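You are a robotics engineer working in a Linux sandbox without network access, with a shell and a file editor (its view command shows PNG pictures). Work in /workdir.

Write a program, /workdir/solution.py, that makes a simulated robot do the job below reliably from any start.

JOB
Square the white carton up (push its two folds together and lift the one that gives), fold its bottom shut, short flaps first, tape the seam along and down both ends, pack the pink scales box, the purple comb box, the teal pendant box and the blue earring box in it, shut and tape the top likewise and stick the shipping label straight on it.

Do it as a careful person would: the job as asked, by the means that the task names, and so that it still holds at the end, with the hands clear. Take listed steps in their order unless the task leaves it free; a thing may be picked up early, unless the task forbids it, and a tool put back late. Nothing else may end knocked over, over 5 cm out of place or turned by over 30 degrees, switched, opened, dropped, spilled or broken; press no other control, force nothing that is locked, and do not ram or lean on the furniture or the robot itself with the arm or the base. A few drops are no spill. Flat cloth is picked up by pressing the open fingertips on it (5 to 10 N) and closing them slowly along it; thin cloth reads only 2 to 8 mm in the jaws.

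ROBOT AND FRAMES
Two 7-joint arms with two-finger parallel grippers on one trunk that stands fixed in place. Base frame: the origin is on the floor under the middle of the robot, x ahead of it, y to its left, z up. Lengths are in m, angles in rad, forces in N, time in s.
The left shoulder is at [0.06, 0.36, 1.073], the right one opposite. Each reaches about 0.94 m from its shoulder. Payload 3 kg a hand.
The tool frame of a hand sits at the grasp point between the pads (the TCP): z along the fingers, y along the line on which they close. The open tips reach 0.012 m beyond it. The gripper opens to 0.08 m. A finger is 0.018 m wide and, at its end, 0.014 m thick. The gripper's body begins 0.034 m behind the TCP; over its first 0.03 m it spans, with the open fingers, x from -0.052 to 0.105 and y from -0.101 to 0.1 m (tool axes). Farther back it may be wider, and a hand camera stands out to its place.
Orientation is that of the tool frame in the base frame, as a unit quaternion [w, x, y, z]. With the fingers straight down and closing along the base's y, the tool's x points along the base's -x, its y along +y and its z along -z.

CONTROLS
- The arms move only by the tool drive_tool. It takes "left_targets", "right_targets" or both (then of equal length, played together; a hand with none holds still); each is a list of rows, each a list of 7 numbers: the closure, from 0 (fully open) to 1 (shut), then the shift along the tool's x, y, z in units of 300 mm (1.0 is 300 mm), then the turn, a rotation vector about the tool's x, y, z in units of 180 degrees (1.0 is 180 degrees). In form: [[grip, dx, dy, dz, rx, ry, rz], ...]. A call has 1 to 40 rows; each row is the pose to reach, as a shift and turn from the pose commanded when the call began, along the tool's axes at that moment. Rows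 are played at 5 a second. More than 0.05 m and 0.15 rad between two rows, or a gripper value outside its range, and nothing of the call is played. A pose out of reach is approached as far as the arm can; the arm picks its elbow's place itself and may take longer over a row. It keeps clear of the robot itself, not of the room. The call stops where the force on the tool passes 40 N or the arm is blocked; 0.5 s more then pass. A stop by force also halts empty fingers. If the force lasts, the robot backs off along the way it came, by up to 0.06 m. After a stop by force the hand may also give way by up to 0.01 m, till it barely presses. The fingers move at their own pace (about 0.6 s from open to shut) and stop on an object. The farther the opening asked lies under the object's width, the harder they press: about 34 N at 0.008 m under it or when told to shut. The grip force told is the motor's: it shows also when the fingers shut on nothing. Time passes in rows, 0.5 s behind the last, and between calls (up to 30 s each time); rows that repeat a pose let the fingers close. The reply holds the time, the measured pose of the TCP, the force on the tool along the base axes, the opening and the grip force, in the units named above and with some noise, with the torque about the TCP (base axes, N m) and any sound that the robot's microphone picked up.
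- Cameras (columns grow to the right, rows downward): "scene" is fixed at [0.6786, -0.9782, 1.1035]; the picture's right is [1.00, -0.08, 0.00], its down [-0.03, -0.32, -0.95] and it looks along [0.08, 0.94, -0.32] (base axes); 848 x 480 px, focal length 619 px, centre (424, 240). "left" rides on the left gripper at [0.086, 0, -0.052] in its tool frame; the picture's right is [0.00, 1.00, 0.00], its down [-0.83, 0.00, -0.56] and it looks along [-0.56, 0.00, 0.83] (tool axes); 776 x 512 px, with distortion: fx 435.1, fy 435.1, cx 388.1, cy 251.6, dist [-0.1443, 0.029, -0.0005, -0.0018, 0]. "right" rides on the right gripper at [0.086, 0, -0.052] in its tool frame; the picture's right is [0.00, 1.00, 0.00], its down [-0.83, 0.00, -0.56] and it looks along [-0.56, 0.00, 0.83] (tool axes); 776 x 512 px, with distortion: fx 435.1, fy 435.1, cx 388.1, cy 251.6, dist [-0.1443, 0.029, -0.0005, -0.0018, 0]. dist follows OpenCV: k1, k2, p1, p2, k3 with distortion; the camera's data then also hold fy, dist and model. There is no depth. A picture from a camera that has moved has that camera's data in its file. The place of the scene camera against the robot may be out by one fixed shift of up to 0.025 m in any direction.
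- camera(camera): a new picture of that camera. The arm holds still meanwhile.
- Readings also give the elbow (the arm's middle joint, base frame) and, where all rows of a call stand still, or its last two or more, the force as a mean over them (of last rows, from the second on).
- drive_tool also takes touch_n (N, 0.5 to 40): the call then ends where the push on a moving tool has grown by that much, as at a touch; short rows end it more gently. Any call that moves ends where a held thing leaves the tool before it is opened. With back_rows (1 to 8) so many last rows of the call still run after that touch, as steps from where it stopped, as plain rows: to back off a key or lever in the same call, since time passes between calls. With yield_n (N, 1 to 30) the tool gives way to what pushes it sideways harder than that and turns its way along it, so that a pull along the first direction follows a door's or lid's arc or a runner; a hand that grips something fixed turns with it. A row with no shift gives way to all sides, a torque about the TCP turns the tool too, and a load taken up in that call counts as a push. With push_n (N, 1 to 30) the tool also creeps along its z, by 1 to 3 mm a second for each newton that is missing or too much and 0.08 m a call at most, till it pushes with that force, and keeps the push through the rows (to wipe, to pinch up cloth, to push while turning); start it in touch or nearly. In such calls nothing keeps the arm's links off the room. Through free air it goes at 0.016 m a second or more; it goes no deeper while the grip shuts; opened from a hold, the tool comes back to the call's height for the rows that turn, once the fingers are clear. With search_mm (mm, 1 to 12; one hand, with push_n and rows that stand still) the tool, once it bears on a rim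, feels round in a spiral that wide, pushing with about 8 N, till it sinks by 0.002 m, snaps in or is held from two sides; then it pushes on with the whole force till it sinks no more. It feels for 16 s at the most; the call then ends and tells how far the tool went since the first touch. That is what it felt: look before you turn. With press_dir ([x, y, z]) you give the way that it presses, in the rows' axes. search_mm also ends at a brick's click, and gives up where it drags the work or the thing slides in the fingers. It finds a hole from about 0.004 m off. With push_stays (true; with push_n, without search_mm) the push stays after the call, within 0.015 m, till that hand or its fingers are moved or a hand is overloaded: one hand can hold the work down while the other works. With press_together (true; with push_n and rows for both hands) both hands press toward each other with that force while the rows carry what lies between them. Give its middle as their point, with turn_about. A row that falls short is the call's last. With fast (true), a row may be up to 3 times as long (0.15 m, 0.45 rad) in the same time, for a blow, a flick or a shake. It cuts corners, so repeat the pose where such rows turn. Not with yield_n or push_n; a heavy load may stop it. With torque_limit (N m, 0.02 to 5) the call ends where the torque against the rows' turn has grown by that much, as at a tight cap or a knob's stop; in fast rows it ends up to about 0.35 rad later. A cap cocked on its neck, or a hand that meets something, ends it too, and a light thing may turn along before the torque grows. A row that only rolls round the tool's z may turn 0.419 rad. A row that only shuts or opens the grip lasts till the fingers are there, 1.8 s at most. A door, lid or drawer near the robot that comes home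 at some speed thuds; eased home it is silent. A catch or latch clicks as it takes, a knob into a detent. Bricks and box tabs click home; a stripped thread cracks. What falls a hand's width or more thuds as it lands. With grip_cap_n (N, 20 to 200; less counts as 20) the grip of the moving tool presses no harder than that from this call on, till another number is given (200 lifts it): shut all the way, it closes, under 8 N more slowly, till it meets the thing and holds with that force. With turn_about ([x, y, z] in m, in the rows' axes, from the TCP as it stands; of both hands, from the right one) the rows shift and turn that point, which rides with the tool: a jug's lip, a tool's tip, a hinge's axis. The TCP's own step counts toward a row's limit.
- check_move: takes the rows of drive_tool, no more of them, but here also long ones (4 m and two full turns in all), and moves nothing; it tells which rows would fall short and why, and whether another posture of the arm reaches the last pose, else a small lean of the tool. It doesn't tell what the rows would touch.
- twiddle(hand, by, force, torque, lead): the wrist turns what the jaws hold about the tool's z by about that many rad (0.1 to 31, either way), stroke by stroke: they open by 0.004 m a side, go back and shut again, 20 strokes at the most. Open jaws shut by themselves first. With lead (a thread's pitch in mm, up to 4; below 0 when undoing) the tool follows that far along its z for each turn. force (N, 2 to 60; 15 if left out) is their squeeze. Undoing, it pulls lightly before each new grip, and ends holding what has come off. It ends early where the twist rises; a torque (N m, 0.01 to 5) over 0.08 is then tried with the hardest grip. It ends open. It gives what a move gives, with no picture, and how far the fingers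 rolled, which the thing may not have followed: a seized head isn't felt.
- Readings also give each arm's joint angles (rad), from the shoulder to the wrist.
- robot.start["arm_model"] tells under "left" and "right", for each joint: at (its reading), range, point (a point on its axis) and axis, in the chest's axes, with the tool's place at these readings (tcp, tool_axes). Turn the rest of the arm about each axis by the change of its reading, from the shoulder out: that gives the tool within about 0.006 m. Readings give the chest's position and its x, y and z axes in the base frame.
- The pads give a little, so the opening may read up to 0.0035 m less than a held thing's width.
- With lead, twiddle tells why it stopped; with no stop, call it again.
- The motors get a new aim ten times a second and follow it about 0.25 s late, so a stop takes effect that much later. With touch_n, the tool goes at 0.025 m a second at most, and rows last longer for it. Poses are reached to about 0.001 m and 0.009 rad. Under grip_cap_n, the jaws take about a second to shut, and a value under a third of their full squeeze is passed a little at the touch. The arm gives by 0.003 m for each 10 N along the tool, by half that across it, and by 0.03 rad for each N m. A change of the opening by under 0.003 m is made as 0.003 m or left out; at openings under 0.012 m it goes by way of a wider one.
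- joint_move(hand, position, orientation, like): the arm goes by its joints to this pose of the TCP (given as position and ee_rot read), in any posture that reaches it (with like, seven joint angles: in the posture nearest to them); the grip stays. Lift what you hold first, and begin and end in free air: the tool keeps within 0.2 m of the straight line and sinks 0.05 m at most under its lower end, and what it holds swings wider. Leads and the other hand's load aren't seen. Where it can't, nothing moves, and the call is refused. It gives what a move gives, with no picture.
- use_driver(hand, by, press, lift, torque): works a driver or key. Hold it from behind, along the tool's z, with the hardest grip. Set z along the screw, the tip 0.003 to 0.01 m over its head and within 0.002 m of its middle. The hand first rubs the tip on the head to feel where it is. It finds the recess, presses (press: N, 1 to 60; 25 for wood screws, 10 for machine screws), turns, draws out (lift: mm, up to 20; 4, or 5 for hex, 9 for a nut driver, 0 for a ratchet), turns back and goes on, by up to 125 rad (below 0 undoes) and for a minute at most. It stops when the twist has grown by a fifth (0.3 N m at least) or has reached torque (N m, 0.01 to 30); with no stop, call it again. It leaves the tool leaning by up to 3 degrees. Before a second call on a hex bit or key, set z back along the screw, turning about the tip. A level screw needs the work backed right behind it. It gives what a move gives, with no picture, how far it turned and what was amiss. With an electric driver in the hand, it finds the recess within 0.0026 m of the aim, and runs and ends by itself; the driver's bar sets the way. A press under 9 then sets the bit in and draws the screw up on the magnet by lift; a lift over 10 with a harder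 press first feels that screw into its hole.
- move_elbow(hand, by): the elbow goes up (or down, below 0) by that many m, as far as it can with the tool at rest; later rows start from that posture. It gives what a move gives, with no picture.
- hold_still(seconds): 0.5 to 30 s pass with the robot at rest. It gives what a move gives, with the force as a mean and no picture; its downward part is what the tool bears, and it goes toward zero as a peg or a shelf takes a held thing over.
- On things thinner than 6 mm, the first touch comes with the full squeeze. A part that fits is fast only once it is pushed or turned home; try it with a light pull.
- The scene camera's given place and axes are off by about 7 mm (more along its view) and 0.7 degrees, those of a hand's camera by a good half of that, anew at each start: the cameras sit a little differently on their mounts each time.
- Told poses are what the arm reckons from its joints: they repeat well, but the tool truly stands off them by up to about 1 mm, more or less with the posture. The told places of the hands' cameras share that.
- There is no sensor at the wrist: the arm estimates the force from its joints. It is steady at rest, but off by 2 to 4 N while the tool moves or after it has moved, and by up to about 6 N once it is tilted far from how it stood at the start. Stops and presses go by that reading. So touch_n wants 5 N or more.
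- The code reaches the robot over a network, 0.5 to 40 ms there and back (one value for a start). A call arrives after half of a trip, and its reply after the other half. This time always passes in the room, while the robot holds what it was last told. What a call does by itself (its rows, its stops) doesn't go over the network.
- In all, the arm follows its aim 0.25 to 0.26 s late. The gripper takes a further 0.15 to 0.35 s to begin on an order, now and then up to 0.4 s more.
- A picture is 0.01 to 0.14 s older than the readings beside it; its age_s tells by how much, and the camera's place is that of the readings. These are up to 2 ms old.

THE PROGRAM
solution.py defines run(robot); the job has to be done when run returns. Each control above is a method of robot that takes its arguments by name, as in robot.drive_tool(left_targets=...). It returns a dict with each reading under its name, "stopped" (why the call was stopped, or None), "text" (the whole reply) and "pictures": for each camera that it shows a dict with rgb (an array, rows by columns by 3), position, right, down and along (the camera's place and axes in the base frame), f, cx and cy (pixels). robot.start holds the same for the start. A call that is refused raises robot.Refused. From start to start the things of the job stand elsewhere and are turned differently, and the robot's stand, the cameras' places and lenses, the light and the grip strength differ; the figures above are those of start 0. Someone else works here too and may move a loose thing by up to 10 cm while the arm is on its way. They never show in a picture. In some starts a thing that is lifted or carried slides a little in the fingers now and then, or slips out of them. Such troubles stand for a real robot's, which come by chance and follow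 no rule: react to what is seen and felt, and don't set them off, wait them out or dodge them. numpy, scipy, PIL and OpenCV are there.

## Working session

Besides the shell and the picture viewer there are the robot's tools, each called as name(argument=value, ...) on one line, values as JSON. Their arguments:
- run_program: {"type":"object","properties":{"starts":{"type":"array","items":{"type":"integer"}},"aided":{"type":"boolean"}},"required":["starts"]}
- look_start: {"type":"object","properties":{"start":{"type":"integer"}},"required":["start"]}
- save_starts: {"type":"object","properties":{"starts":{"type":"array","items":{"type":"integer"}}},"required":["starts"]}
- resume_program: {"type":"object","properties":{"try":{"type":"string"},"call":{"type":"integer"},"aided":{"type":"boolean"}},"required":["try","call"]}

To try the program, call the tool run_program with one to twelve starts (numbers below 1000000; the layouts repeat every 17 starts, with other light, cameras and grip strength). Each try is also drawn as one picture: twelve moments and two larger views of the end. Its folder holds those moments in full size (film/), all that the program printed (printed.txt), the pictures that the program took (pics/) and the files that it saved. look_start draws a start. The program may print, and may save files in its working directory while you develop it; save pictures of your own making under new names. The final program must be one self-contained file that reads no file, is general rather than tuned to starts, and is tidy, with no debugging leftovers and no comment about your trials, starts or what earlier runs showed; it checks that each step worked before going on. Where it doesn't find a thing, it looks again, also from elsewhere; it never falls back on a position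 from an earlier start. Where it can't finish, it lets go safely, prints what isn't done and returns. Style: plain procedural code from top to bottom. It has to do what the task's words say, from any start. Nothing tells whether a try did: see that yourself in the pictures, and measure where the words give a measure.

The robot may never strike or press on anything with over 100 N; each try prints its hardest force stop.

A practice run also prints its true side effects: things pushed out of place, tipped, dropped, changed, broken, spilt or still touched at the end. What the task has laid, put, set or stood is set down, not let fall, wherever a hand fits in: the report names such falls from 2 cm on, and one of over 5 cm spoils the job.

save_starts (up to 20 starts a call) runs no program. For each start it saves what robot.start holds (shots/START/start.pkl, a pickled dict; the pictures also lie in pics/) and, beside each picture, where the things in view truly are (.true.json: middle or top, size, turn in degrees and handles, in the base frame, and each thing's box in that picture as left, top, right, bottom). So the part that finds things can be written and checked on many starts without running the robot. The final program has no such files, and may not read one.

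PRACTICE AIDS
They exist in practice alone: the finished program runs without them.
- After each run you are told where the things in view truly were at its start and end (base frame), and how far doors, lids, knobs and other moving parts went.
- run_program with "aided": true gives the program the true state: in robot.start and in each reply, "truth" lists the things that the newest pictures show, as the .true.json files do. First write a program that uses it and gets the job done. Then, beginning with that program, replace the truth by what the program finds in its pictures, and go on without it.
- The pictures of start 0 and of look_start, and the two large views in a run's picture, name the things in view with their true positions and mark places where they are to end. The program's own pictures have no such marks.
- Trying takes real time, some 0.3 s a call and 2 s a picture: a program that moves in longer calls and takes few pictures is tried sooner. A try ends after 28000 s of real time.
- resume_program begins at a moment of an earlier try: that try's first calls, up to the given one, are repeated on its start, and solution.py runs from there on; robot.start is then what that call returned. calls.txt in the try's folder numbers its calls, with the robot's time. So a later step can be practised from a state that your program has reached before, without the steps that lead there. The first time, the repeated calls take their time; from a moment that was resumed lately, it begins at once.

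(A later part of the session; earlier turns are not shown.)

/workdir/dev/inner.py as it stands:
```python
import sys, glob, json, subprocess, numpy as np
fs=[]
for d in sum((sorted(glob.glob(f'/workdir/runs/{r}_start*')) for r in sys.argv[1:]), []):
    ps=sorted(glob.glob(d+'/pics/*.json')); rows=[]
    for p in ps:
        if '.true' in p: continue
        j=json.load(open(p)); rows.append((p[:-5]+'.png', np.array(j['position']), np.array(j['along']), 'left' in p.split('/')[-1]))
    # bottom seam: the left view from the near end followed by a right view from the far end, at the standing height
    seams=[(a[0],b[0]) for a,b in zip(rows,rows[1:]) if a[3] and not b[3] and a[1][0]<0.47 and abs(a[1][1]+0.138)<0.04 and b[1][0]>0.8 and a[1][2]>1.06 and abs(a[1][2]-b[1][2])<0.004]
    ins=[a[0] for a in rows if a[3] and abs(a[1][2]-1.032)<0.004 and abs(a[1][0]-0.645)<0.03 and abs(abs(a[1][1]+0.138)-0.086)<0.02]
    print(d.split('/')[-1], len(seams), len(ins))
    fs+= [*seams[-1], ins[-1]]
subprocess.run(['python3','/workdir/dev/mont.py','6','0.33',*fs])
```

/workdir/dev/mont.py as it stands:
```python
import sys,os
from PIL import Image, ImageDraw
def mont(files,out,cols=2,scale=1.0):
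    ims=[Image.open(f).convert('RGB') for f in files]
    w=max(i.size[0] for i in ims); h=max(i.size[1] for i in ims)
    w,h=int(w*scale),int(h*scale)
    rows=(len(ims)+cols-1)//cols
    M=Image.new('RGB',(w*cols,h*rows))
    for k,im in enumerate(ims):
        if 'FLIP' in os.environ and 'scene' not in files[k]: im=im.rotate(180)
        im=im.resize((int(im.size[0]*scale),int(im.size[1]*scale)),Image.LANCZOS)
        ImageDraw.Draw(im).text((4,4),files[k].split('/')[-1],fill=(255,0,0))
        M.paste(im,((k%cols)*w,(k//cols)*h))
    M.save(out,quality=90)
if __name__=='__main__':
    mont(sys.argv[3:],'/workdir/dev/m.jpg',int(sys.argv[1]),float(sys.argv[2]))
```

View /workdir/dev/m.jpg

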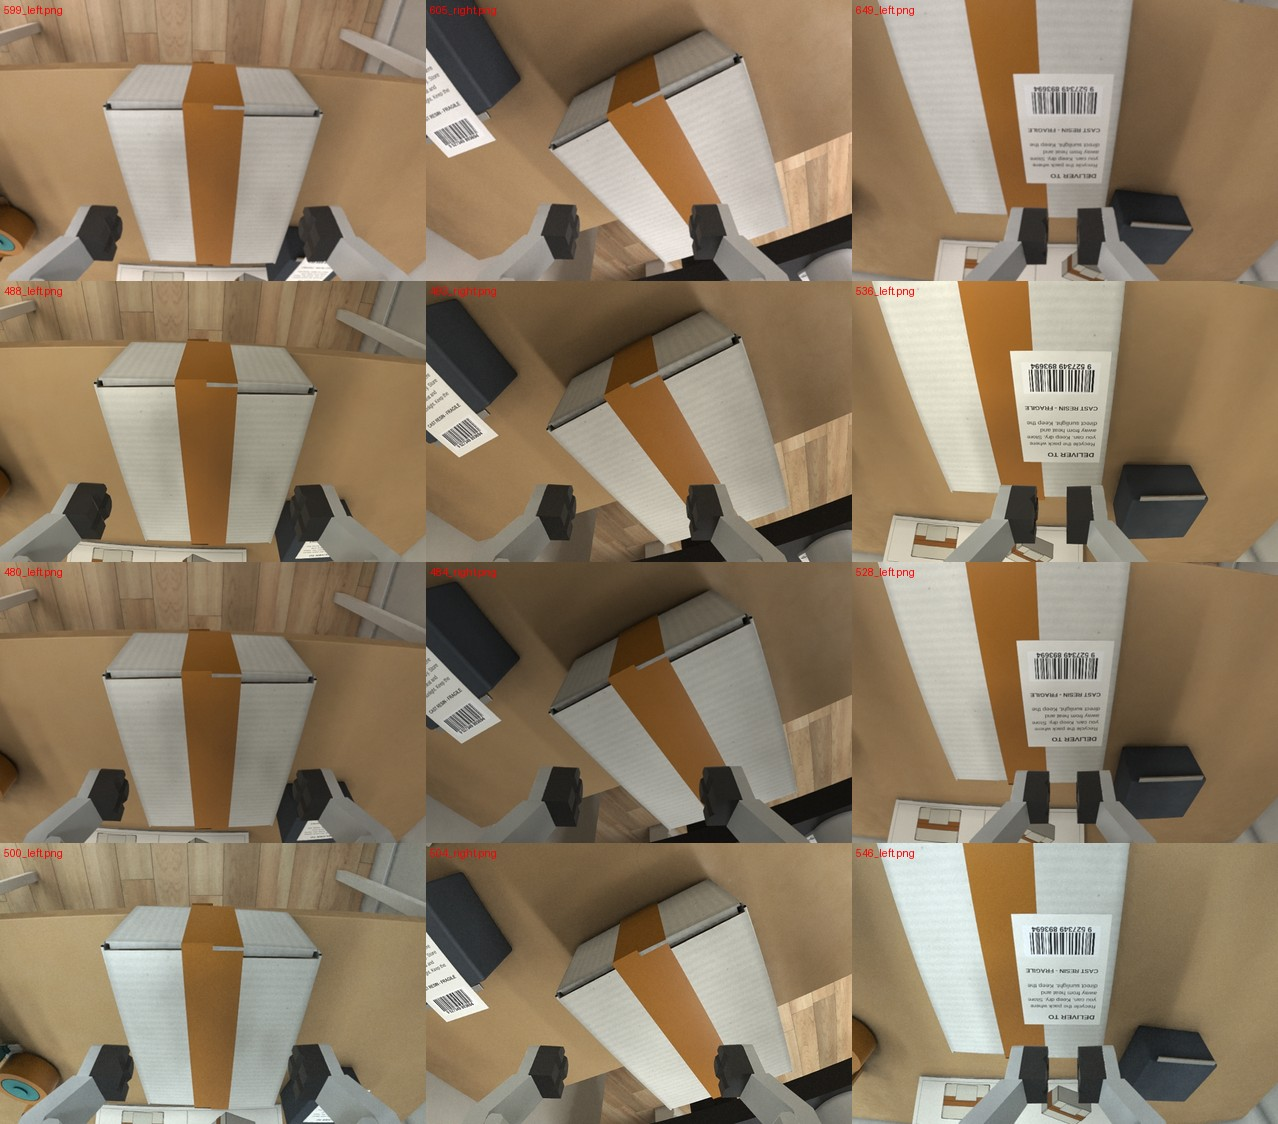

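```bash
cd /workdir; sed -i 's/^    fs+= \[\*seams\[-1\], ins\[-1\]\]/    if seams and ins: fs+= [*seams[-1], ins[-1]]/' dev/inner.py; python3 dev/inner.py 132; cp dev/m.jpg dev/m2.jpg; python3 dev/mont.py 2 0.8 runs/132_start97/pics/495_left.png runs/132_start97/pics/599_left.png
```

```text
132_start100 1 4
132_start101 1 0
132_start97 1 4
132_start98 1 4
132_start99 1 4
```

View /workdir/dev/m2.jpg

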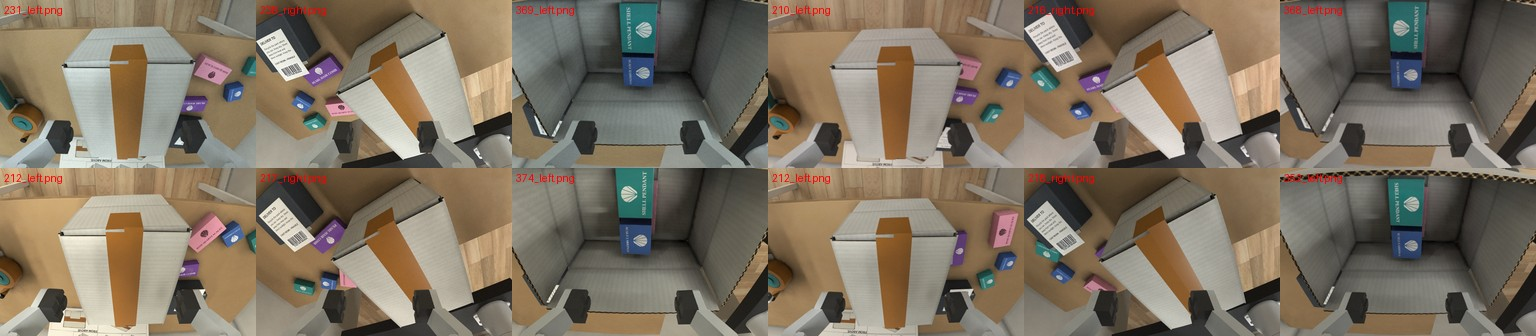

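View /workdir/dev/m.jpg

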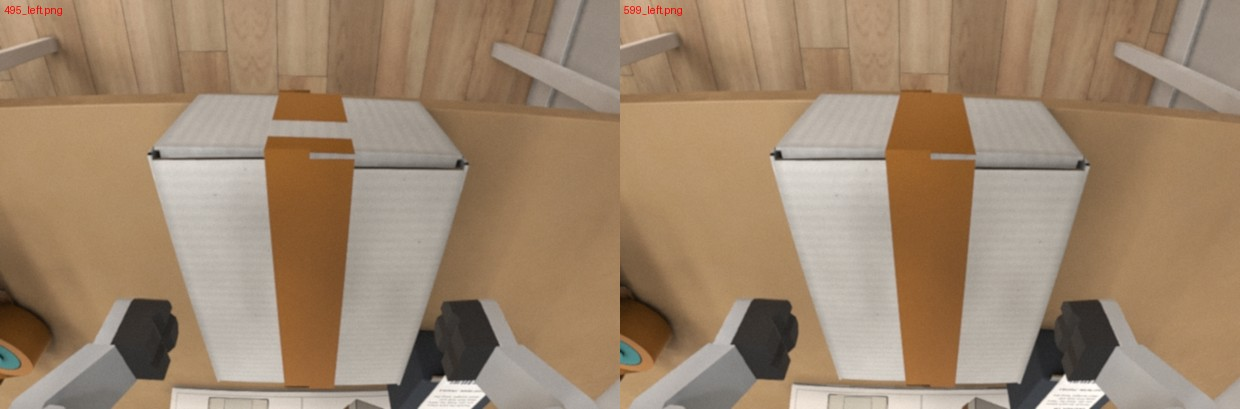

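```bash
cd /workdir; cat src/a_geo.py src/b_move.py
```

```text
"""Squares a flat carton up, shuts and tapes its bottom, packs four boxes, shuts and tapes its top and labels it.

Lengths are in m and forces in N; angles are in degrees unless said otherwise. Poses are 4 x 4 matrices.
"""
from itertools import product

import cv2
import numpy as np
from scipy.ndimage import map_coordinates
from scipy.optimize import minimize
from scipy.spatial.transform import Rotation
from scipy.stats import siegelslopes

X, Y, Z = np.eye(3)
inv = np.linalg.inv
norm = np.linalg.norm


class Trouble(Exception):
    """A step did not go as it should."""


class Slipped(Trouble):
    """What a hand held has left its fingers."""


# ---------------------------------------------------------------- geometry

def unit(v):
    return np.asarray(v, float) / norm(v)


def rot(axis, degrees):
    return Rotation.from_rotvec(unit(axis) * np.radians(degrees)).as_matrix()


def pose(p, R=np.eye(3)):
    T = np.eye(4)
    T[:3, :3], T[:3, 3] = R, p
    return T


def placed(x, y, z, yaw=0.0):
    return pose([x, y, z], rot(Z, yaw))


def raised(T, height):
    return pose(height * Z) @ T


def at_height(T, height):
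    return raised(T, height - T[2, 3])


def yaw_of(T):
    return np.degrees(np.arctan2(T[1, 0], T[0, 0]))


def apply(T, points):
    return np.asarray(points, float) @ T[:3, :3].T + T[:3, 3]


def between(A, B, share):
    turn = Rotation.from_matrix(A[:3, :3].T @ B[:3, :3]).as_rotvec()
    return pose(A[:3, 3] + share * (B[:3, 3] - A[:3, 3]), A[:3, :3] @ Rotation.from_rotvec(share * turn).as_matrix())


def close(A, B, distance, angle):
    turn = Rotation.from_matrix(A[:3, :3].T @ B[:3, :3]).magnitude()
    return norm(A[:3, 3] - B[:3, 3]) < distance and np.degrees(turn) < angle


def axes(yaw=0.0, lean=0.0):
    """Tool axes: fingers down and camera toward the robot, turned by yaw, the fingers leant to the camera's side."""
    return rot(Z, yaw) @ rot(Y, 180 + lean)


def tips(point, R, spot=(0, 0, 0.012)):
    """The tool pose with axes R that puts a spot of the fingers (in tool axes) on a point."""
    return pose(np.asarray(point) - R @ spot, R)


def to_numbers(T):
    """A tool pose as place, tilt from straight down and yaw (rad). Straight lines in these never wind the wrist up."""
    tilt = np.cross(-Z, T[:3, 2])
    tilt *= np.arccos(np.clip(-T[2, 2], -1, 1)) / max(norm(tilt), 1e-9)
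    yaw = np.radians(yaw_of(Rotation.from_rotvec(-tilt).as_matrix() @ T[:3, :3] @ axes()))
    return np.r_[T[:3, 3], tilt[:2], (yaw + 3.6) % (2 * np.pi) - 3.6]


def to_pose(numbers):
    return pose(numbers[:3], Rotation.from_rotvec([*numbers[3:5], 0]).as_matrix() @ axes(np.degrees(numbers[5])))


# ---------------------------------------------------------------- moving

HANDS = ("left", "right")
SIDE = {"left": 1, "right": -1}
ELBOW_IN = [0.95, 0.75, -1.05, 1.9, 1.4, 1.6, 1.2]  # the left arm's joint angles (rad) with the elbow turned inward
ELBOW_UP = [-0.2, 0, 0, 2.1, 0, 1, -0.2]  # the right arm's at rest
latest = {}  # the robot, and the newest of its readings
aims = {}  # the pose last asked of each hand
jaws = {}  # the opening last asked of each hand
sounds = []  # what the microphone has picked up


def ask(control, **arguments):
    try:
        latest.update(getattr(latest["robot"], control)(**arguments))
    except latest["robot"].Refused as refusal:
        raise Trouble(f"the robot refused a move: {refusal}") from None
    for line in latest["text"].splitlines():
        if line.startswith("heard"):
            sounds.extend(line.replace(",", " ").split()[1:])


def tool(hand):
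    w, x, y, z = latest[hand + "_ee_rot"]
    return pose(latest[hand + "_position"], Rotation.from_quat([x, y, z, w]).as_matrix())


def force(hand):
    return np.array(latest[hand + "_contact_force"])


def width(hand):
    return latest[hand + "_grip_width"]


def row(hand, T):
    change = inv(aims[hand]) @ T
    turn = Rotation.from_matrix(change[:3, :3]).as_rotvec()
    return np.r_[1 - jaws[hand] / 0.08, change[:3, 3] / 0.3, turn / np.pi].tolist()


def drive(paths, **options):
    """Plays one list of poses for each hand. Returns True if it ended at a touch that was asked for."""
    for first in range(0, max(map(len, paths.values())), 40):
        part = {hand: path[first:first + 40] for hand, path in paths.items()}
        ask("drive_tool", **{hand + "_targets": [row(hand, T) for T in path] for hand, path in part.items()}, **options)
        stop, short = latest["stopped"], "out of reach" in latest["text"]
        for hand, path in part.items():
            aims[hand] = tool(hand) if stop or short else path[-1]
        if stop and "as much as was asked" in latest["text"]:
            return True
        if stop and "left the tool" in stop:
            raise Slipped("a held thing slipped out of the fingers")
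        if stop or (short and not all(close(aims[hand], path[-1], 0.015, 4) for hand, path in part.items())):
            raise Trouble(f"the arm stopped: {stop or 'a pose is out of reach'}")
    return False


def move(left=None, right=None, step=0.04, turn=0.13, rest=0, **options):
    """Takes the hands through a pose or a list of poses, by at most step (m) and turn (rad) a row."""
    goals = {hand: [to_numbers(T) for T in [aims[hand], *np.reshape(goal, (-1, 4, 4))]]
             for hand, goal in zip(HANDS, (left, right)) if goal is not None}
    paths = {hand: [] for hand in goals}
    for k in range(1, max(map(len, goals.values()))):
        legs = {hand: (way[min(k, len(way)) - 1], way[min(k, len(way) - 1)]) for hand, way in goals.items()}
        rows = max(max(norm((b - a)[:3]) / step, (norm((b - a)[3:5]) + abs(b - a)[5]) / turn) for a, b in legs.values())
        for hand, (a, b) in legs.items():
            paths[hand] += [to_pose(q) for q in np.linspace(a, b, int(rows + 1.999) + (rows < 0.001))[1:]]
    return drive({hand: path + path[-1:] * rest for hand, path in paths.items()}, **options)


def move_both(pairs, **options):
    return move([pair[0] for pair in pairs], [pair[1] for pair in pairs], **options)


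def grip(left=None, right=None, **options):
    openings = {hand: opening for hand, opening in zip(HANDS, (left, right)) if opening is not None}
    jaws.update(openings)
    drive({hand: [aims[hand]] for hand in openings}, **options)


def settle(hand):
    """In free air, takes out what the arm's aim has drifted by at stops."""
    goal = aims[hand]
    if not close(goal, tool(hand), 0.0012, 0.6):
        aims[hand] = tool(hand)
        move(**{hand: goal}, rest=1)


def change_posture(hand, T, like):
    """Takes a hand through free air to T, with the arm's joints near some angles."""
    x, y, z, w = Rotation.from_matrix(T[:3, :3]).as_quat()
    for _ in range(4):
        try:
            ask("joint_move", hand=hand, position=T[:3, 3].tolist(), orientation=[w, x, y, z], like=like)
            aims[hand] = tool(hand)
            return
        except Trouble:  # there is no way from here, so part of it is gone by the tool
            move(**{hand: between(aims[hand], T, 0.3)})


def tuck_elbow(goal, limit=0.3):
    """Takes the left hand high above a goal in a posture that keeps the elbow inward, off the room's wall."""
    if latest["left_elbow"][1] > limit or not close(aims["left"], goal, 0.25, 45):
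        move(left=at_height(aims["left"], max(1.08, aims["left"][2, 3])))
        change_posture("left", at_height(goal, 1.08), ELBOW_IN)


def shoulder(hand):
    return np.add(latest["chest position"], [0.06, 0.36 * SIDE[hand], 0])


def stretch(hand, T):
    """The line from the shoulder to the wrist, which is set off from the axis of the tool at T. Its limit is 0.72."""
    line = apply(T, [0, 0, -0.207]) - shoulder(hand)
    return line - 0.088 * unit(line - line @ T[:3, 2] * T[:3, 2])


def reachable(hand, T):
    return norm(stretch(hand, T)) < 0.709


def overhead(hand, T, height):
    """The pose above T at a height, drawn in where the arm is too short for it."""
    T = at_height(T, max(height, T[2, 3]))
    return pose(min(0.712 - norm(stretch(hand, T)), 0) * unit(stretch(hand, T))) @ T


def travel(height, **goals):
    """Takes hands up to a height, across and down to their goals in free air."""
    move(**{hand: [overhead(hand, aims[hand], height), overhead(hand, goal, height), goal]
            for hand, goal in goals.items()}, rest=1)
    for hand in goals:
        settle(hand)


def slide(hand, path, below, press):
    """Feels for a thing down to below the path's start, presses on it by so much more and draws it along the path.

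    Returns False if nothing is there, or if the hand catches on the way.
    """
    try:
        if move(**{hand: raised(path[0], -below)}, step=0.002, touch_n=5):
            rise = aims[hand][2, 3] - press - path[0][2, 3]
            return not move(**{hand: [raised(T, rise) for T in path]}, step=0.005, turn=0.06, rest=1, touch_n=25)
    except Trouble as trouble:
        print(f"A slide with the {hand} hand ended early, because {trouble}.")
    return False


def park(hand):
    """Lifts a hand clear of everything and takes it to its own side."""
    travel(1.08, **{hand: pose([0.58, 0.35 * SIDE[hand] - 0.13, 1.08], axes())})
    if hand == "right" and abs(latest["right_joint angles"][0]) > 1:  # the shoulder has wound up
        change_posture(hand, aims[hand], ELBOW_UP)
```

```bash
cd /workdir; cat src/d_things.py src/h_run.py; cat dev/vt.py; cat src/mk.sh
```

```text
# ---------------------------------------------------------------- the things on the table

TABLE = 0.74  # height of the table top
BOXES = {"pink": (0.1, 0.055, 0.032), "purple": (0.11, 0.05, 0.024), "teal": (0.07, 0.05, 0.028),
         "blue": (0.055, 0.05, 0.03)}

# The carton's lowest and highest corner at each stage, from the middle of its walls.
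SHAPES = {"flat": ([-0.136, -0.207, -0.007], [0.136, 0.207, 0.003]),
          "lying": ([-0.136, -0.0888, -0.1235], [0.136, 0.0888, 0.1235]),
          "standing": ([-0.1235, -0.0888, -0.136], [0.1235, 0.0888, 0.136]),
          "bottom up": ([-0.1235, -0.0888, -0.136], [0.1235, 0.0888, 0.0535]),
          "on end": ([-0.136, -0.0888, -0.1235], [0.0535, 0.0888, 0.1235]),
          "open": ([-0.1235, -0.0888, -0.052], [0.1235, 0.0888, 0.136]),
          "shut": ([-0.1235, -0.0888, -0.052], [0.1235, 0.0888, 0.0535])}

# What each thing looks like, and the room it takes as blocks (lowest and highest corner), in its own frame.
models = {name: [block(name, size)] for name, size in BOXES.items()}
models["gun"] = [drum("teal", 0.0345, 0.0092, 0.0365, 0.0259, 0.026),
                 block("teal", (0.121, 0.019, 0.032), (-0.092, -0.017, 0), 0.006)]
models["label"] = [block("paper", (0.114, 0.076, 0.0002), spacing=0.004),
                   block("black", (0.118, 0.12, 0.075), (0.03, 0, -0.0375), 0.016)]
solids = {name: [(-np.array(size) / 2, np.array(size) / 2)] for name, size in BOXES.items()}
solids["gun"] = [([-0.153, -0.028, -0.029], [-0.03, -0.005, 0.017]), ([-0.035, -0.045, -0.029], [0.09, 0.03, 0.029]),
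                 ([-0.002, 0.03, -0.029], [0.074, 0.063, 0.029]), ([0.09, -0.063, -0.029], [0.154, 0.03, 0.029])]
solids["label"] = [([-0.03, -0.06, -0.075], [0.09, 0.06, 0.002]), ([-0.057, -0.04, -0.004], [-0.03, 0.04, 0.002])]

LOOKOUT = {"left": 0.98, "right": 1.08}  # heights to search from; any higher, the left elbow swings out to the wall

things = {}  # the poses of the things that are on the table
cameras = {}


def look(hand):
    ask("camera", camera=hand)
    return make_view(latest["pictures"][hand], width(hand), cameras[hand])


def see(name, views, radius=0.13):
    """Looks for a thing around its last place. Notes its pose and returns True if it is there."""
    last = things[name]
    spread, step = {"gun": (180, 0.008), "label": (60, 0.008), "carton": (45, 0.012)}.get(name, (90, 0.008))
    best = search(views, models[name], last[:3, 3], radius, yaw_of(last) + np.arange(-spread, spread, 9), step)
    unmoved = refine(views, models[name], last, step / 2)
    found, fit = unmoved if unmoved[1] > max(0.45, best[1] - 0.1) else best
    if fit > 0.45:
        things[name] = found
    return fit > 0.45


def locate(name, hand, height=0.98):
    """Finds a thing from above its last place, else from places along the table."""
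    x, y = things[name][:2, 3]
    above = (min(x - 0.02 - 0.8 * (height - 0.98), 0.74), y, height, 0.13)
    for x, y, z, radius in [above] + [(0.57, min(y + dy, 0.3), LOOKOUT[hand], 0.45) for dy in (0, 0.18, -0.18)]:
        spot = pose([x, y, z], axes())
        if reachable(hand, spot):
            travel(height, **{hand: spot})
            view = look(hand)
            if see(name, [view], radius):
                return view
    raise Trouble(f"the {name} {'box ' * (name in BOXES)}is not to be seen")


def find_fallen(title, hand, places, middle, ways):
    """Looks from some places for a thing that may lie in several ways, each a pose and a model. Returns its pose."""
    views, fits = [], []
    for x, y in places:
        travel(LOOKOUT[hand], **{hand: pose([x, y, LOOKOUT[hand]], axes())})
        views.append(look(hand))
    for A, parts in ways:
        model = [(colour, apply(A, points), a @ A[:3, :3].T, b @ A[:3, :3].T) for colour, points, a, b in parts]
        T, fit = search(views, model, np.array(middle), 0.3, np.arange(-180, 180, 9), 0.008)
        fits.append((T @ A, fit))
    T, fit = best_of(fits)
    if fit < 0.4:
        raise Trouble(f"the {title} is not to be seen")
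    return T


def shape_carton(stage, T):
    """Notes the carton's stage and place. Flaps are narrower than their walls; those on top are left out."""
    low, high = np.array(SHAPES[stage])
    colour, points, first, second = block("white", high - low, (low + high) / 2)
    along, up, top = {"flat": (1, 0, 1), "lying": (2, 0, 0.11), "on end": (2, 0, 0.11)}.get(stage, (0, 2, 0.048))
    points[abs(points[:, up]) > 0.054, along] *= 1 - 0.004 / high[along]
    if stage == "flat":  # it gapes a little toward its right fold
        points[:, 2] -= 0.02 * points[:, 1] * (points[:, 2] > -0.006)
    keep = points[:, 2] < top
    models["carton"] = [(colour, points[keep], first[keep], second[keep])]
    solids["carton"] = [(low, high)]
    things["carton"] = at_height(T, TABLE - low[2])


def locate_carton(slopes=(0,)):
    """Both hands stand off at the erect carton's sides and look at it. slopes: how its long walls may lean."""
    colour, points, *normals = models["carton"][0]
    shapes = [[(colour, points + slope * (points[:, 2:] - points[:, 2].min()) * Y, *normals)] for slope in slopes]
    for height, lean, radius in ((0.93, 85, 0.12), (1.05, 68, 0.25)):
        x, y = things["carton"][:2, 3]
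        spots = {hand: pose([x, min(y + side * 0.28, 0.17), height], axes(side * 90, lean))
                 for hand, side in SIDE.items()}
        tuck_elbow(spots["left"])
        travel(0, **spots)
        views = [look(hand) for hand in HANDS]
        rough, _ = search(views, models["carton"], things["carton"][:3, 3], radius, np.arange(-45, 45, 9), 0.012)
        (left, left_fit), (right, right_fit) = (best_of(refine([view], shape, rough, 0.01) for shape in shapes)
                                                for view in views)
        if min(left_fit, right_fit) > 0.4 and close(left, right, 0.035, 8):
            things["carton"] = between(left, right, 0.5)
            return things["carton"]
    raise Trouble("the carton does not have the shape it should")


def survey():
    """Calibrates the hand cameras and finds everything on the table."""
    pictures = {hand: [latest["pictures"][hand]] for hand in HANDS}
    for x, left, right in ((0.55, 0.3, -0.5), (0.62, 0.12, -0.26)):
        move(pose([x, left, 1.08], axes()), pose([x, right, 1.08], axes()), rest=1)
        for hand in HANDS:
            ask("camera", camera=hand)
            pictures[hand].append(latest["pictures"][hand])
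    views = {}
    for hand in HANDS:
        cameras[hand] = calibrate(pictures[hand], width(hand))
        views[hand] = [make_view(picture, width(hand), cameras[hand]) for picture in pictures[hand][1:]]
    shape_carton("flat", placed(0.7, -0.2, 0))
    things["gun"] = placed(0.75, -0.5, TABLE + 0.029)
    things["label"] = placed(0.8, 0.15, TABLE + 0.075)
    things.update({name: placed(0.72, 0.2, TABLE + size[2] / 2) for name, size in BOXES.items()})
    for name in things:
        hand = "right" if name in ("carton", "gun") else "left"
        if not see(name, views[hand], 0.3):
            locate(name, hand, 1.05)


# ---------------------------------------------------------------- keeping clear

def cloud(blocks, spacing=0.012):
    """Points that fill blocks."""
    grids = [[np.linspace(a, b, int((b - a) / spacing) + 2) for a, b in zip(low, high)] for low, high in blocks]
    return np.concatenate([np.stack(np.meshgrid(*grid), axis=-1).reshape(-1, 3) for grid in grids])


BODY = np.concatenate([cloud([([-0.025, -0.102, -0.11], [0.025, 0.102, -0.036]),
                              ([-0.052, -0.02, -0.098], [-0.025, 0.02, -0.058]),
                              ([0.025, -0.015, -0.072], [0.108, 0.015, -0.034])]),
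                       cloud([([-0.045, -0.045, -0.22], [0.045, 0.045, -0.11])], 0.025)])
FINGER = cloud([([-0.009, 0, -0.015], [0.009, 0.014, 0.012]), ([-0.01, 0, -0.036], [0.01, 0.026, -0.018])])


def hand_points(T, opening):
    finger = FINGER + opening / 2 * Y
    return apply(T, np.concatenate([BODY, finger, finger * [1, -1, 1]]))


def obstacles(*names):
    return [(things[name], low, high) for name in names for low, high in solids[name]]


def others(name):
    """All that stands on the table but one thing, and the board at the table's far side."""
    return obstacles(*(other for other in things if other != name)) + [(np.eye(4), [0.96, -0.45, 0], [2, 0.1, 2])]


def gap(points, blocks):
    """The least distance of points from blocks; below 0 where they reach into one."""
    least = np.inf
    for T, low, high in blocks:
        local = (points - T[:3, 3]) @ T[:3, :3]
        outside = np.maximum(low - local, local - high)
        least = min(least, (norm(np.maximum(outside, 0), axis=1) + np.minimum(outside.max(1), 0)).min())
    return least


# ---------------------------------------------------------------- the job

STEPS = [("find the things", survey),
         ("square the carton up", square_up),
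         ("fold the bottom shut", lambda: fold_flaps("standing")),
         ("tape the bottom", lambda: tape_seam("bottom up")),
         ("turn the carton over", turn_over),
         ("pack the boxes", pack_boxes),
         ("fold the top shut", lambda: fold_flaps("open")),
         ("tape the top", lambda: tape_seam("shut")),
         ("stick the label on", stick_label)]


def let_go():
    """Sets down what a hand still holds, and lifts both hands clear."""
    for hand in HANDS:
        try:
            if jaws[hand] == 0 and width(hand) > 0.01:
                move(**{hand: at_height(aims[hand], TABLE + 0.02)}, step=0.005, touch_n=6)
                grip(**{hand: width(hand) + 0.015})
            move(**{hand: overhead(hand, aims[hand] @ pose(-0.04 * Z), 0)}, step=0.01)
            park(hand)
        except Trouble as trouble:
            print(f"The {hand} hand is not clear, because {trouble}.")


def run(robot):
    latest.update(robot.start, robot=robot)
    for hand in HANDS:
        aims[hand], jaws[hand] = tool(hand), 0.08
    for number, (_, step) in enumerate(STEPS):
        try:
            step()
        except Exception as trouble:  # whatever went wrong, the hands are to end clear
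            let_go()
            print(f"Stopped because {trouble}. Not done: {', '.join(name for name, _ in STEPS[number:])}.")
            return
    print("The carton is packed, taped and labelled.")
import sys,pickle,json,glob,time; sys.path.insert(0,'/workdir/dev')
for f in ('a_geo','b_move','c_vis','d_things','e_boxes','f_carton','g_tape'): exec(open('/workdir/src/%s.py'%f).read())
import os; os.chdir('/workdir')
from col import truthof
np.set_printoptions(suppress=True,precision=4,linewidth=200)
def tool_of(r,h):
    w,x,y,z=r[h+'_ee_rot']; return pose(r[h+'_position'],Rotation.from_quat([x,y,z,w]).as_matrix())
def shot(s,h,cam=None):
    r=pickle.load(open('/workdir/shots/%d/start.pkl'%s,'rb')); p=r['pictures'][h]
    v=make_view(p,r[h+'_grip_width'],cam or calib(s,h)); v['rgb']=p['rgb']; return v
def draw(v,items,scale=1):
    im=cv2.resize(v['rgb'][...,::-1],None,fx=scale,fy=scale,interpolation=cv2.INTER_CUBIC)
    for model,T in items:
        eye=apply(inv(T),v['eye'][:3,3])
        for c,P,a,b in model:
            rim=(((eye-P)*a).sum(1)>0)!=(((eye-P)*b).sum(1)>0)
            for u,w in zip(*project(v,apply(T,P[rim]))):
                if np.isfinite(u): cv2.circle(im,(int((u+.5)*scale),int((w+.5)*scale)),1,(0,0,255),-1)
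    return im
def mont(ims,cols,path='/workdir/dev/m.jpg'):
    ims=list(ims)+[ims[0]*0]*(-len(ims)%cols); cv2.imwrite(path,np.vstack([np.hstack(ims[i:i+cols]) for i in range(0,len(ims),cols)]))
def runview(f,cam=None,w=0.08):
    j=json.load(open(f.replace('.png','.json'))); j['rgb']=cv2.imread(f.replace('.json','.png'))[...,::-1].copy()
    w=j.get('opening',w)
    if j.get('camera') and cam is None: cam={k:np.array(x) for k,x in j['camera'].items()}
    v=make_view(j,w,cam or calib(int(f.split('start')[1].split('/')[0]),'left' if '_left_' in f else 'right')); v['rgb']=j['rgb']; v['things']={k:np.array(x) for k,x in j.get('things',{}).items()}; v['hands']={k:np.array(x) for k,x in j.get('hands',{}).items()}; v['truth']={t['name']:t for t in j.get('truth') or []}; return v

CAL=pickle.load(open('dev/cal.pkl','rb')) if os.path.exists('dev/cal.pkl') else {}
def calib(s,h):
    if (s,h) not in CAL:
        r=pickle.load(open('/workdir/shots/%d/start.pkl'%s,'rb')); CAL[s,h]=calibrate([r['pictures'][h]],r[h+'_grip_width']); pickle.dump(CAL,open('dev/cal.pkl','wb'))
    return CAL[s,h]

def layer(v,k): return cv2.cvtColor(np.uint8(np.nan_to_num(v[k],nan=.5).clip(0,1)*255),cv2.COLOR_GRAY2BGR)
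def rv(run,n): return runview(glob.glob('/workdir/runs/%03d_*/v%03d_*.png'%(run,n))[0]) if isinstance(run,int) else runview(glob.glob('/workdir/runs/%s*/v%03d_*.png'%(run,n))[0])
#!/bin/bash
# mk.sh: final build. mk.sh dev [LAST] [extra.py]: with hooks
cd /workdir; cat src/[a-h]_*.py > solution.py
if [ "$1" = dev ]; then cat dev/hooks.py >> solution.py; echo "LAST, SCENE = ${2:-99}, True" >> solution.py; [ -n "$3" ] && cat $3 >> solution.py; fi
python3 -c "import solution" && wc -l solution.py
```

```bash
cd /workdir; cat src/f_carton.py
```

```text
# ---------------------------------------------------------------- squaring and turning the carton

def at_folds(F, left, right, leans=(8, -12), depths=(0.008, 0.008)):
    """Both hands' poses with the fingers' inner edges, so far from their tips, at points (y, z) over the table."""
    return [at_height(F, TABLE) @ tips([0, *point], axes(side * 90, lean), (0.009, 0, 0.012 - depth))
            for side, point, lean, depth in zip((1, -1), (left, right), leans, depths)]


def squeeze():
    return (force("left")[1] - force("right")[1]) / 2


def locate_flat():
    y = things["carton"][1, 3]
    travel(1, **{hand: pose([0.6, y + side * 0.19, 1], axes()) for hand, side in SIDE.items()})
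    if not see("carton", [look(hand) for hand in HANDS]):
        park("left")
        locate("carton", "right", 1.08)


def lay_out():
    """Slides the flat carton, and any box in its way, so that there is room at both folds and at the work place."""
    fixed, outline = obstacles("gun", "label"), cloud(solids["carton"], 0.02)

    def worth(F):
        hands = np.concatenate([hand_points(T, 0.05) for T in at_folds(F, (0.216, 0.01), (-0.216, 0.01))])
        points = np.concatenate([hands, apply(F, outline)])
        crowding = sum(max(F[1, 3] + 0.3 - things[name][1, 3], 0) for name in BOXES)
        detour = 0.01 * abs(F[1, 3] - WORK[1, 3]) + 0.0005 * abs(yaw_of(F))
        return min(gap(points, fixed), 0.015) - 0.02 * crowding - detour

    for _ in range(4):
        F = things["carton"]
        places = [placed(WORK[0, 3], y, F[2, 3], yaw) for y in np.arange(-0.33, -0.1, 0.005) for yaw in (0, -5, 5)]
        goal = max(places, key=worth)
        clear_boxes([(goal, [-0.145, -0.21, -1], [0.145, 0.212, 0.01]), (goal, [-0.05, 0, -1], [0.05, 0.245, 0.01]),
                     (WORK, [-0.14, -0.1, 0], [0.24, 0.105, 0.93])])
        if close(F, goal, 0.008, 3):
            return
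        grip(0.004, 0.004)
        pair = [tips(apply(F, [-0.02, side * 0.155, 0.011]), rot(Y, -12) @ axes(side * 58)) for side in (1, -1)]
        travel(0.92, left=raised(pair[0], 0.07), right=raised(pair[1], 0.07))
        for hand, T in zip(HANDS, pair):
            move(**{hand: raised(T, 0.008)}, step=0.006, touch_n=8)
            move(**{hand: raised(aims[hand], -0.02)}, step=0.002, touch_n=5)
        pair = [raised(aims[hand], -0.003) for hand in HANDS]
        move_both([pair] + [[between(F, goal, share) @ inv(F) @ T for T in pair] for share in np.linspace(0.1, 1, 10)],
                  step=0.006, turn=0.04, rest=1)
        things["carton"] = goal
        locate_flat()
    raise Trouble("the flat carton could not be laid out")


# While the carton opens, its bottom corner stays on the table and both folds rise. Each line gives:
# the slope of the long and of the short wall, the hands' leans, how far along its wall each hand is,
# how deep below the fingertips each bears, how far the corner has slid, and the slack at each hand.
OPENING = np.array([[0, 0, 8, -12, 0.24, 0.17, 0.008, 0.008, 0, 0],
                    [0, 20, 8, -12, 0.24, 0.17, 0.008, 0.008, 0, 0],
                    [0, 33, 12, -8, 0.24, 0.17, 0.008, 0.008, 0, 0.001],
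                    [15, 40, 25, 8, 0.24, 0.17, 0.008, 0.008, 0.015, 0.003],
                    [26, 54, 38, 15, 0.24, 0.17, 0.008, 0.008, 0.05, 0.002],
                    [34, 66, 52, 25, 0.24, 0.17, 0.008, 0.008, 0.09, 0.003],
                    [45, 72, 65, 40, 0.235, 0.17, 0.004, 0.004, 0.13, 0.004],
                    [57, 75, 75, 58, 0.225, 0.165, 0, 0, 0.13, 0.004],
                    [68, 45, 78, 58, 0.225, 0.165, 0, 0, 0.13, 0.004],
                    [70, 20, 78, 52, 0.225, 0.165, 0, 0, 0.13, 0.004]])


def heading(degrees):
    return np.array([np.cos(np.radians(degrees)), np.sin(np.radians(degrees))])


def open_tube(F, half):
    """Opens the carton at F past square and leaves it lying. The fingers press both folds, half from its middle.

    Returns False if it stays flat.
    """
    def pair(long, short, left_lean, right_lean, left, right, left_depth, right_depth, slid, slack):
        corner = np.array([half - 0.24 + slid, 0.009])
        return at_folds(F, corner + left * heading(long) + [slack, 0],
                        corner + (right + 2 * half - 0.41) * heading(180 - short) - [slack, 0],
                        (left_lean, right_lean), (left_depth, right_depth))

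    def follow(lines):
        move_both([pair(*line) for a, b in zip(lines, lines[1:]) for line in np.linspace(a, b, 13)[1:]], rest=2)

    def upright(slope, slack):
        left = np.array([half - 0.106, 0.009]) + 0.225 * heading(slope)
        return at_folds(F, left, left + (0.1775 + slack) * heading(slope + 90), (85, 85), (0, 0))

    before = squeeze()
    follow(OPENING[:3])
    if squeeze() > before + 6:
        follow(OPENING[2::-1])
        move(*at_folds(F, (0.215, 0.012), (-0.215, 0.012)), step=0.004)
        return False
    follow(OPENING[2:8])
    inward, before = 0.0015 * unit(aims["right"][:3, 3] - aims["left"][:3, 3]), squeeze()
    for _ in range(8):
        move(pose(inward) @ aims["left"], pose(-inward) @ aims["right"], rest=2)
        if squeeze() > before + 6:
            break
    ask("hold_still", seconds=4)  # the creases take a set
    follow(OPENING[7:])
    move(right=pose(-0.03 * Y) @ aims["right"], step=0.005)
    move(right=upright(90, 0.03)[1])
    move(left=[upright(slope, 0)[0] for slope in np.linspace(70, 90, 11)], rest=2)
    move(right=upright(90, -0.001)[1], step=0.005, rest=2)
    move(*(pose(0.03 * side * Y) @ aims[hand] for hand, side in SIDE.items()), step=0.005, rest=2)
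    shape_carton("lying", F @ pose([0, half - 0.1945, 0]))
    return True


def press_folds():
    """Brings the fingers against both folds of the flat carton. Returns its pose and half their distance."""
    for _ in range(4):
        lay_out()
        F = things["carton"]
        grip(0.05, 0.05)
        left, right = at_folds(F, (0.215, 0.07), (-0.215, 0.07))
        tuck_elbow(left)
        travel(0.95, left=left, right=right)
        see("carton", [look(hand) for hand in HANDS])
        if close(F, things["carton"], 0.012, 4):
            if not (move(*at_folds(F, (0.215, 0.025), (-0.215, 0.025)), step=0.015, touch_n=8)
                    or move(*at_folds(F, (0.215, 0.01), (-0.215, 0.01)), step=0.004, rest=2, touch_n=8)):
                for half in np.arange(0.209, 0.194, -0.002):
                    move(*at_folds(F, (half, 0.01), (-half, 0.01)), rest=2)
                    if squeeze() > 7:
                        return F, half
        locate_flat()
    raise Trouble("the fingers do not meet the carton's folds")


def square_up():
    if not any(open_tube(*press_folds()) for _ in range(4)):
        raise Trouble("neither fold gives")
    locate_carton(np.linspace(-0.24, 0.24, 7))  # lying on a short wall, it sags to either side
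    carry_carton("standing", WORK, 90, (0.05, 0), 90, 0.07)


def carry_carton(stage, goal, pitch, hold, lean, opening):
    """Presses the long walls between both hands and moves the carton to goal, just over the table, pitching it forward.

    stage is what it then is; hold (x, z) and lean say where and how the fingers then bear on it.
    """
    K, corners = things["carton"], cloud([SHAPES[stage]], 1)

    def pair(share, half, lift):
        T = between(K, goal, share) @ pose([0, 0, 0], rot(Y, pitch * (share - 1)))
        T = raised(T, TABLE + lift - apply(T, corners)[:, 2].min())
        return [T @ tips([hold[0], side * half, hold[1]], axes(side * 90, lean), (0.009 * (lean < 90), 0, 0.012))
                for side in (1, -1)]

    grip(opening, opening)
    move_both([pair(0, 0.16, 0.05), pair(0, 0.15, 0)])
    move(*pair(0, 0.096, 0), step=0.008, rest=2)
    before = squeeze()
    for half in np.arange(0.087, 0.0785, -0.001):
        move(*pair(0, half, 0.003), step=0.002, rest=2)
        if squeeze() > before + 7:
            break
    else:
        raise Trouble("the fingers do not meet the carton's walls")
    move_both([pair(share, half, 0.013 if pitch else 0.005) for share in np.linspace(0, 1, 25)], step=0.012, rest=2)
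    move(*pair(1, half, 0.002), step=0.003, rest=1)
    move(*pair(1, 0.11, 0.002), step=0.005, rest=1)
    move(*pair(1, 0.15, 0.05))
    shape_carton(stage, goal)


def true_up(stage):
    """Finds the carton and, where need be, moves it back to the work place. Returns its pose."""
    for _ in range(4):
        K = locate_carton()
        if close(at_height(K, 0), WORK, 0.008, 2.5):
            return K
        carry_carton(stage, WORK, 0, (np.clip(WORK[0, 3] + 0.015 - K[0, 3], -0.07, 0), 0.044), 77, 0.07)
    raise Trouble("the carton does not stay in its place")


def turn_over():
    shape_carton("bottom up", things["carton"])
    locate_carton()
    carry_carton("on end", pose(0.055 * X) @ WORK, 90, (0.02, 0.015), 90, 0.03)
    locate_carton()
    carry_carton("open", WORK, 90, (0.022, 0.044), 77, 0.07)


# ---------------------------------------------------------------- folding

def fold_short_flaps(C):
    """Bends both end flaps far in, so that they stay flat, each with one finger. C lies between the creases."""
    def pair(inward, z, lean, pitch):
        return [C @ tips([end * (0.1218 - inward), 0, z], rot(Y, -pitch * (end > 0)) @ axes(-90 * end, lean),
                         (0, -0.054, 0.012)) for end in (-1, 1)]

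    grip(0.08, 0.08)
    move(C @ pose([-0.18, 0.15, 0.15], axes(90, 30)), C @ pose([0.12, -0.16, 0.15], axes(-90, 30)))
    move(*pair(-0.015, 0.115, 20, 25))
    move(*pair(-0.015, 0.072, 20, 22), step=0.01)
    move_both([pair(0.005, 0.072, 20, 20), pair(0.02, 0.069, 20, 18), pair(0.032, 0.062, 20, 16),
               pair(0.042, 0.045, 20, 14), pair(0.042, 0.02, 18, 10)], step=0.005, rest=1)
    blocked = move_both([pair(0.04, 0, 16, 5), pair(0.038, -0.036, 15, 0), pair(0.028, -0.037, 15, 0)],
                        step=0.003, touch_n=25)
    ask("hold_still", seconds=3)  # the creases take a set
    move_both([pair(0.038, -0.025, 15, 0), pair(0.04, 0.02, 16, 5), pair(0.042, 0.1, 20, 12)], step=0.008)
    move(C @ pose([-0.15, 0.14, 0.13], axes(90, 40)), C @ pose([0.1, -0.14, 0.13], axes(-90, 40)))
    return not blocked


def fold_long_flaps(C):
    """Bends both long flaps down flat and lets them spring back half way. False if they jam."""
    def pair(angle, off):
        radius, lean = 0.065 - angle * 0.0001, 65 - 0.1 * max(angle - 45, 0)
        y, z = [0.0868, 0.001] + radius * heading(90 + angle) + (0.0108 + off) * heading(angle)
        return [C @ tips([-0.025 * side, side * y, z], axes(side * 90, lean), (0, 0, 0.005)) for side in (1, -1)]

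    grip(0.05, 0.05)
    move_both([pair(0, 0.03), pair(0, 0.008)], rest=1)
    reached = 0
    for angle in (45, 90):
        if move_both([pair(a, 0) for a in np.linspace(reached, angle, 12)], rest=3, touch_n=20):
            break
        reached = angle
    move_both([pair(a, 0.003) for a in np.linspace(reached, 0, 12)])
    return reached == 90


def spread_long_flaps(C):
    """Bends both long flaps back upright, so that the hands fit between them again."""
    grip(0.02, 0.02)
    for y, z, step in ((0.13, 0.15, 0.04), (0.045, 0.12, 0.04), (0.045, 0.068, 0.01), (0.09, 0.068, 0.005),
                       (0.075, 0.15, 0.01)):
        move(*(C @ tips([-0.03 * side, side * y, z], axes(side * 90, 35)) for side in (1, -1)), step=step, rest=2)


def fold_flaps(stage):
    for attempt in range(3):
        if attempt:
            spread_long_flaps(raised(true_up(stage), 0.0505))
        C = raised(true_up(stage), 0.0505)
        if fold_short_flaps(C) and fold_long_flaps(C):
            return
    raise Trouble("the flaps do not fold down")
```

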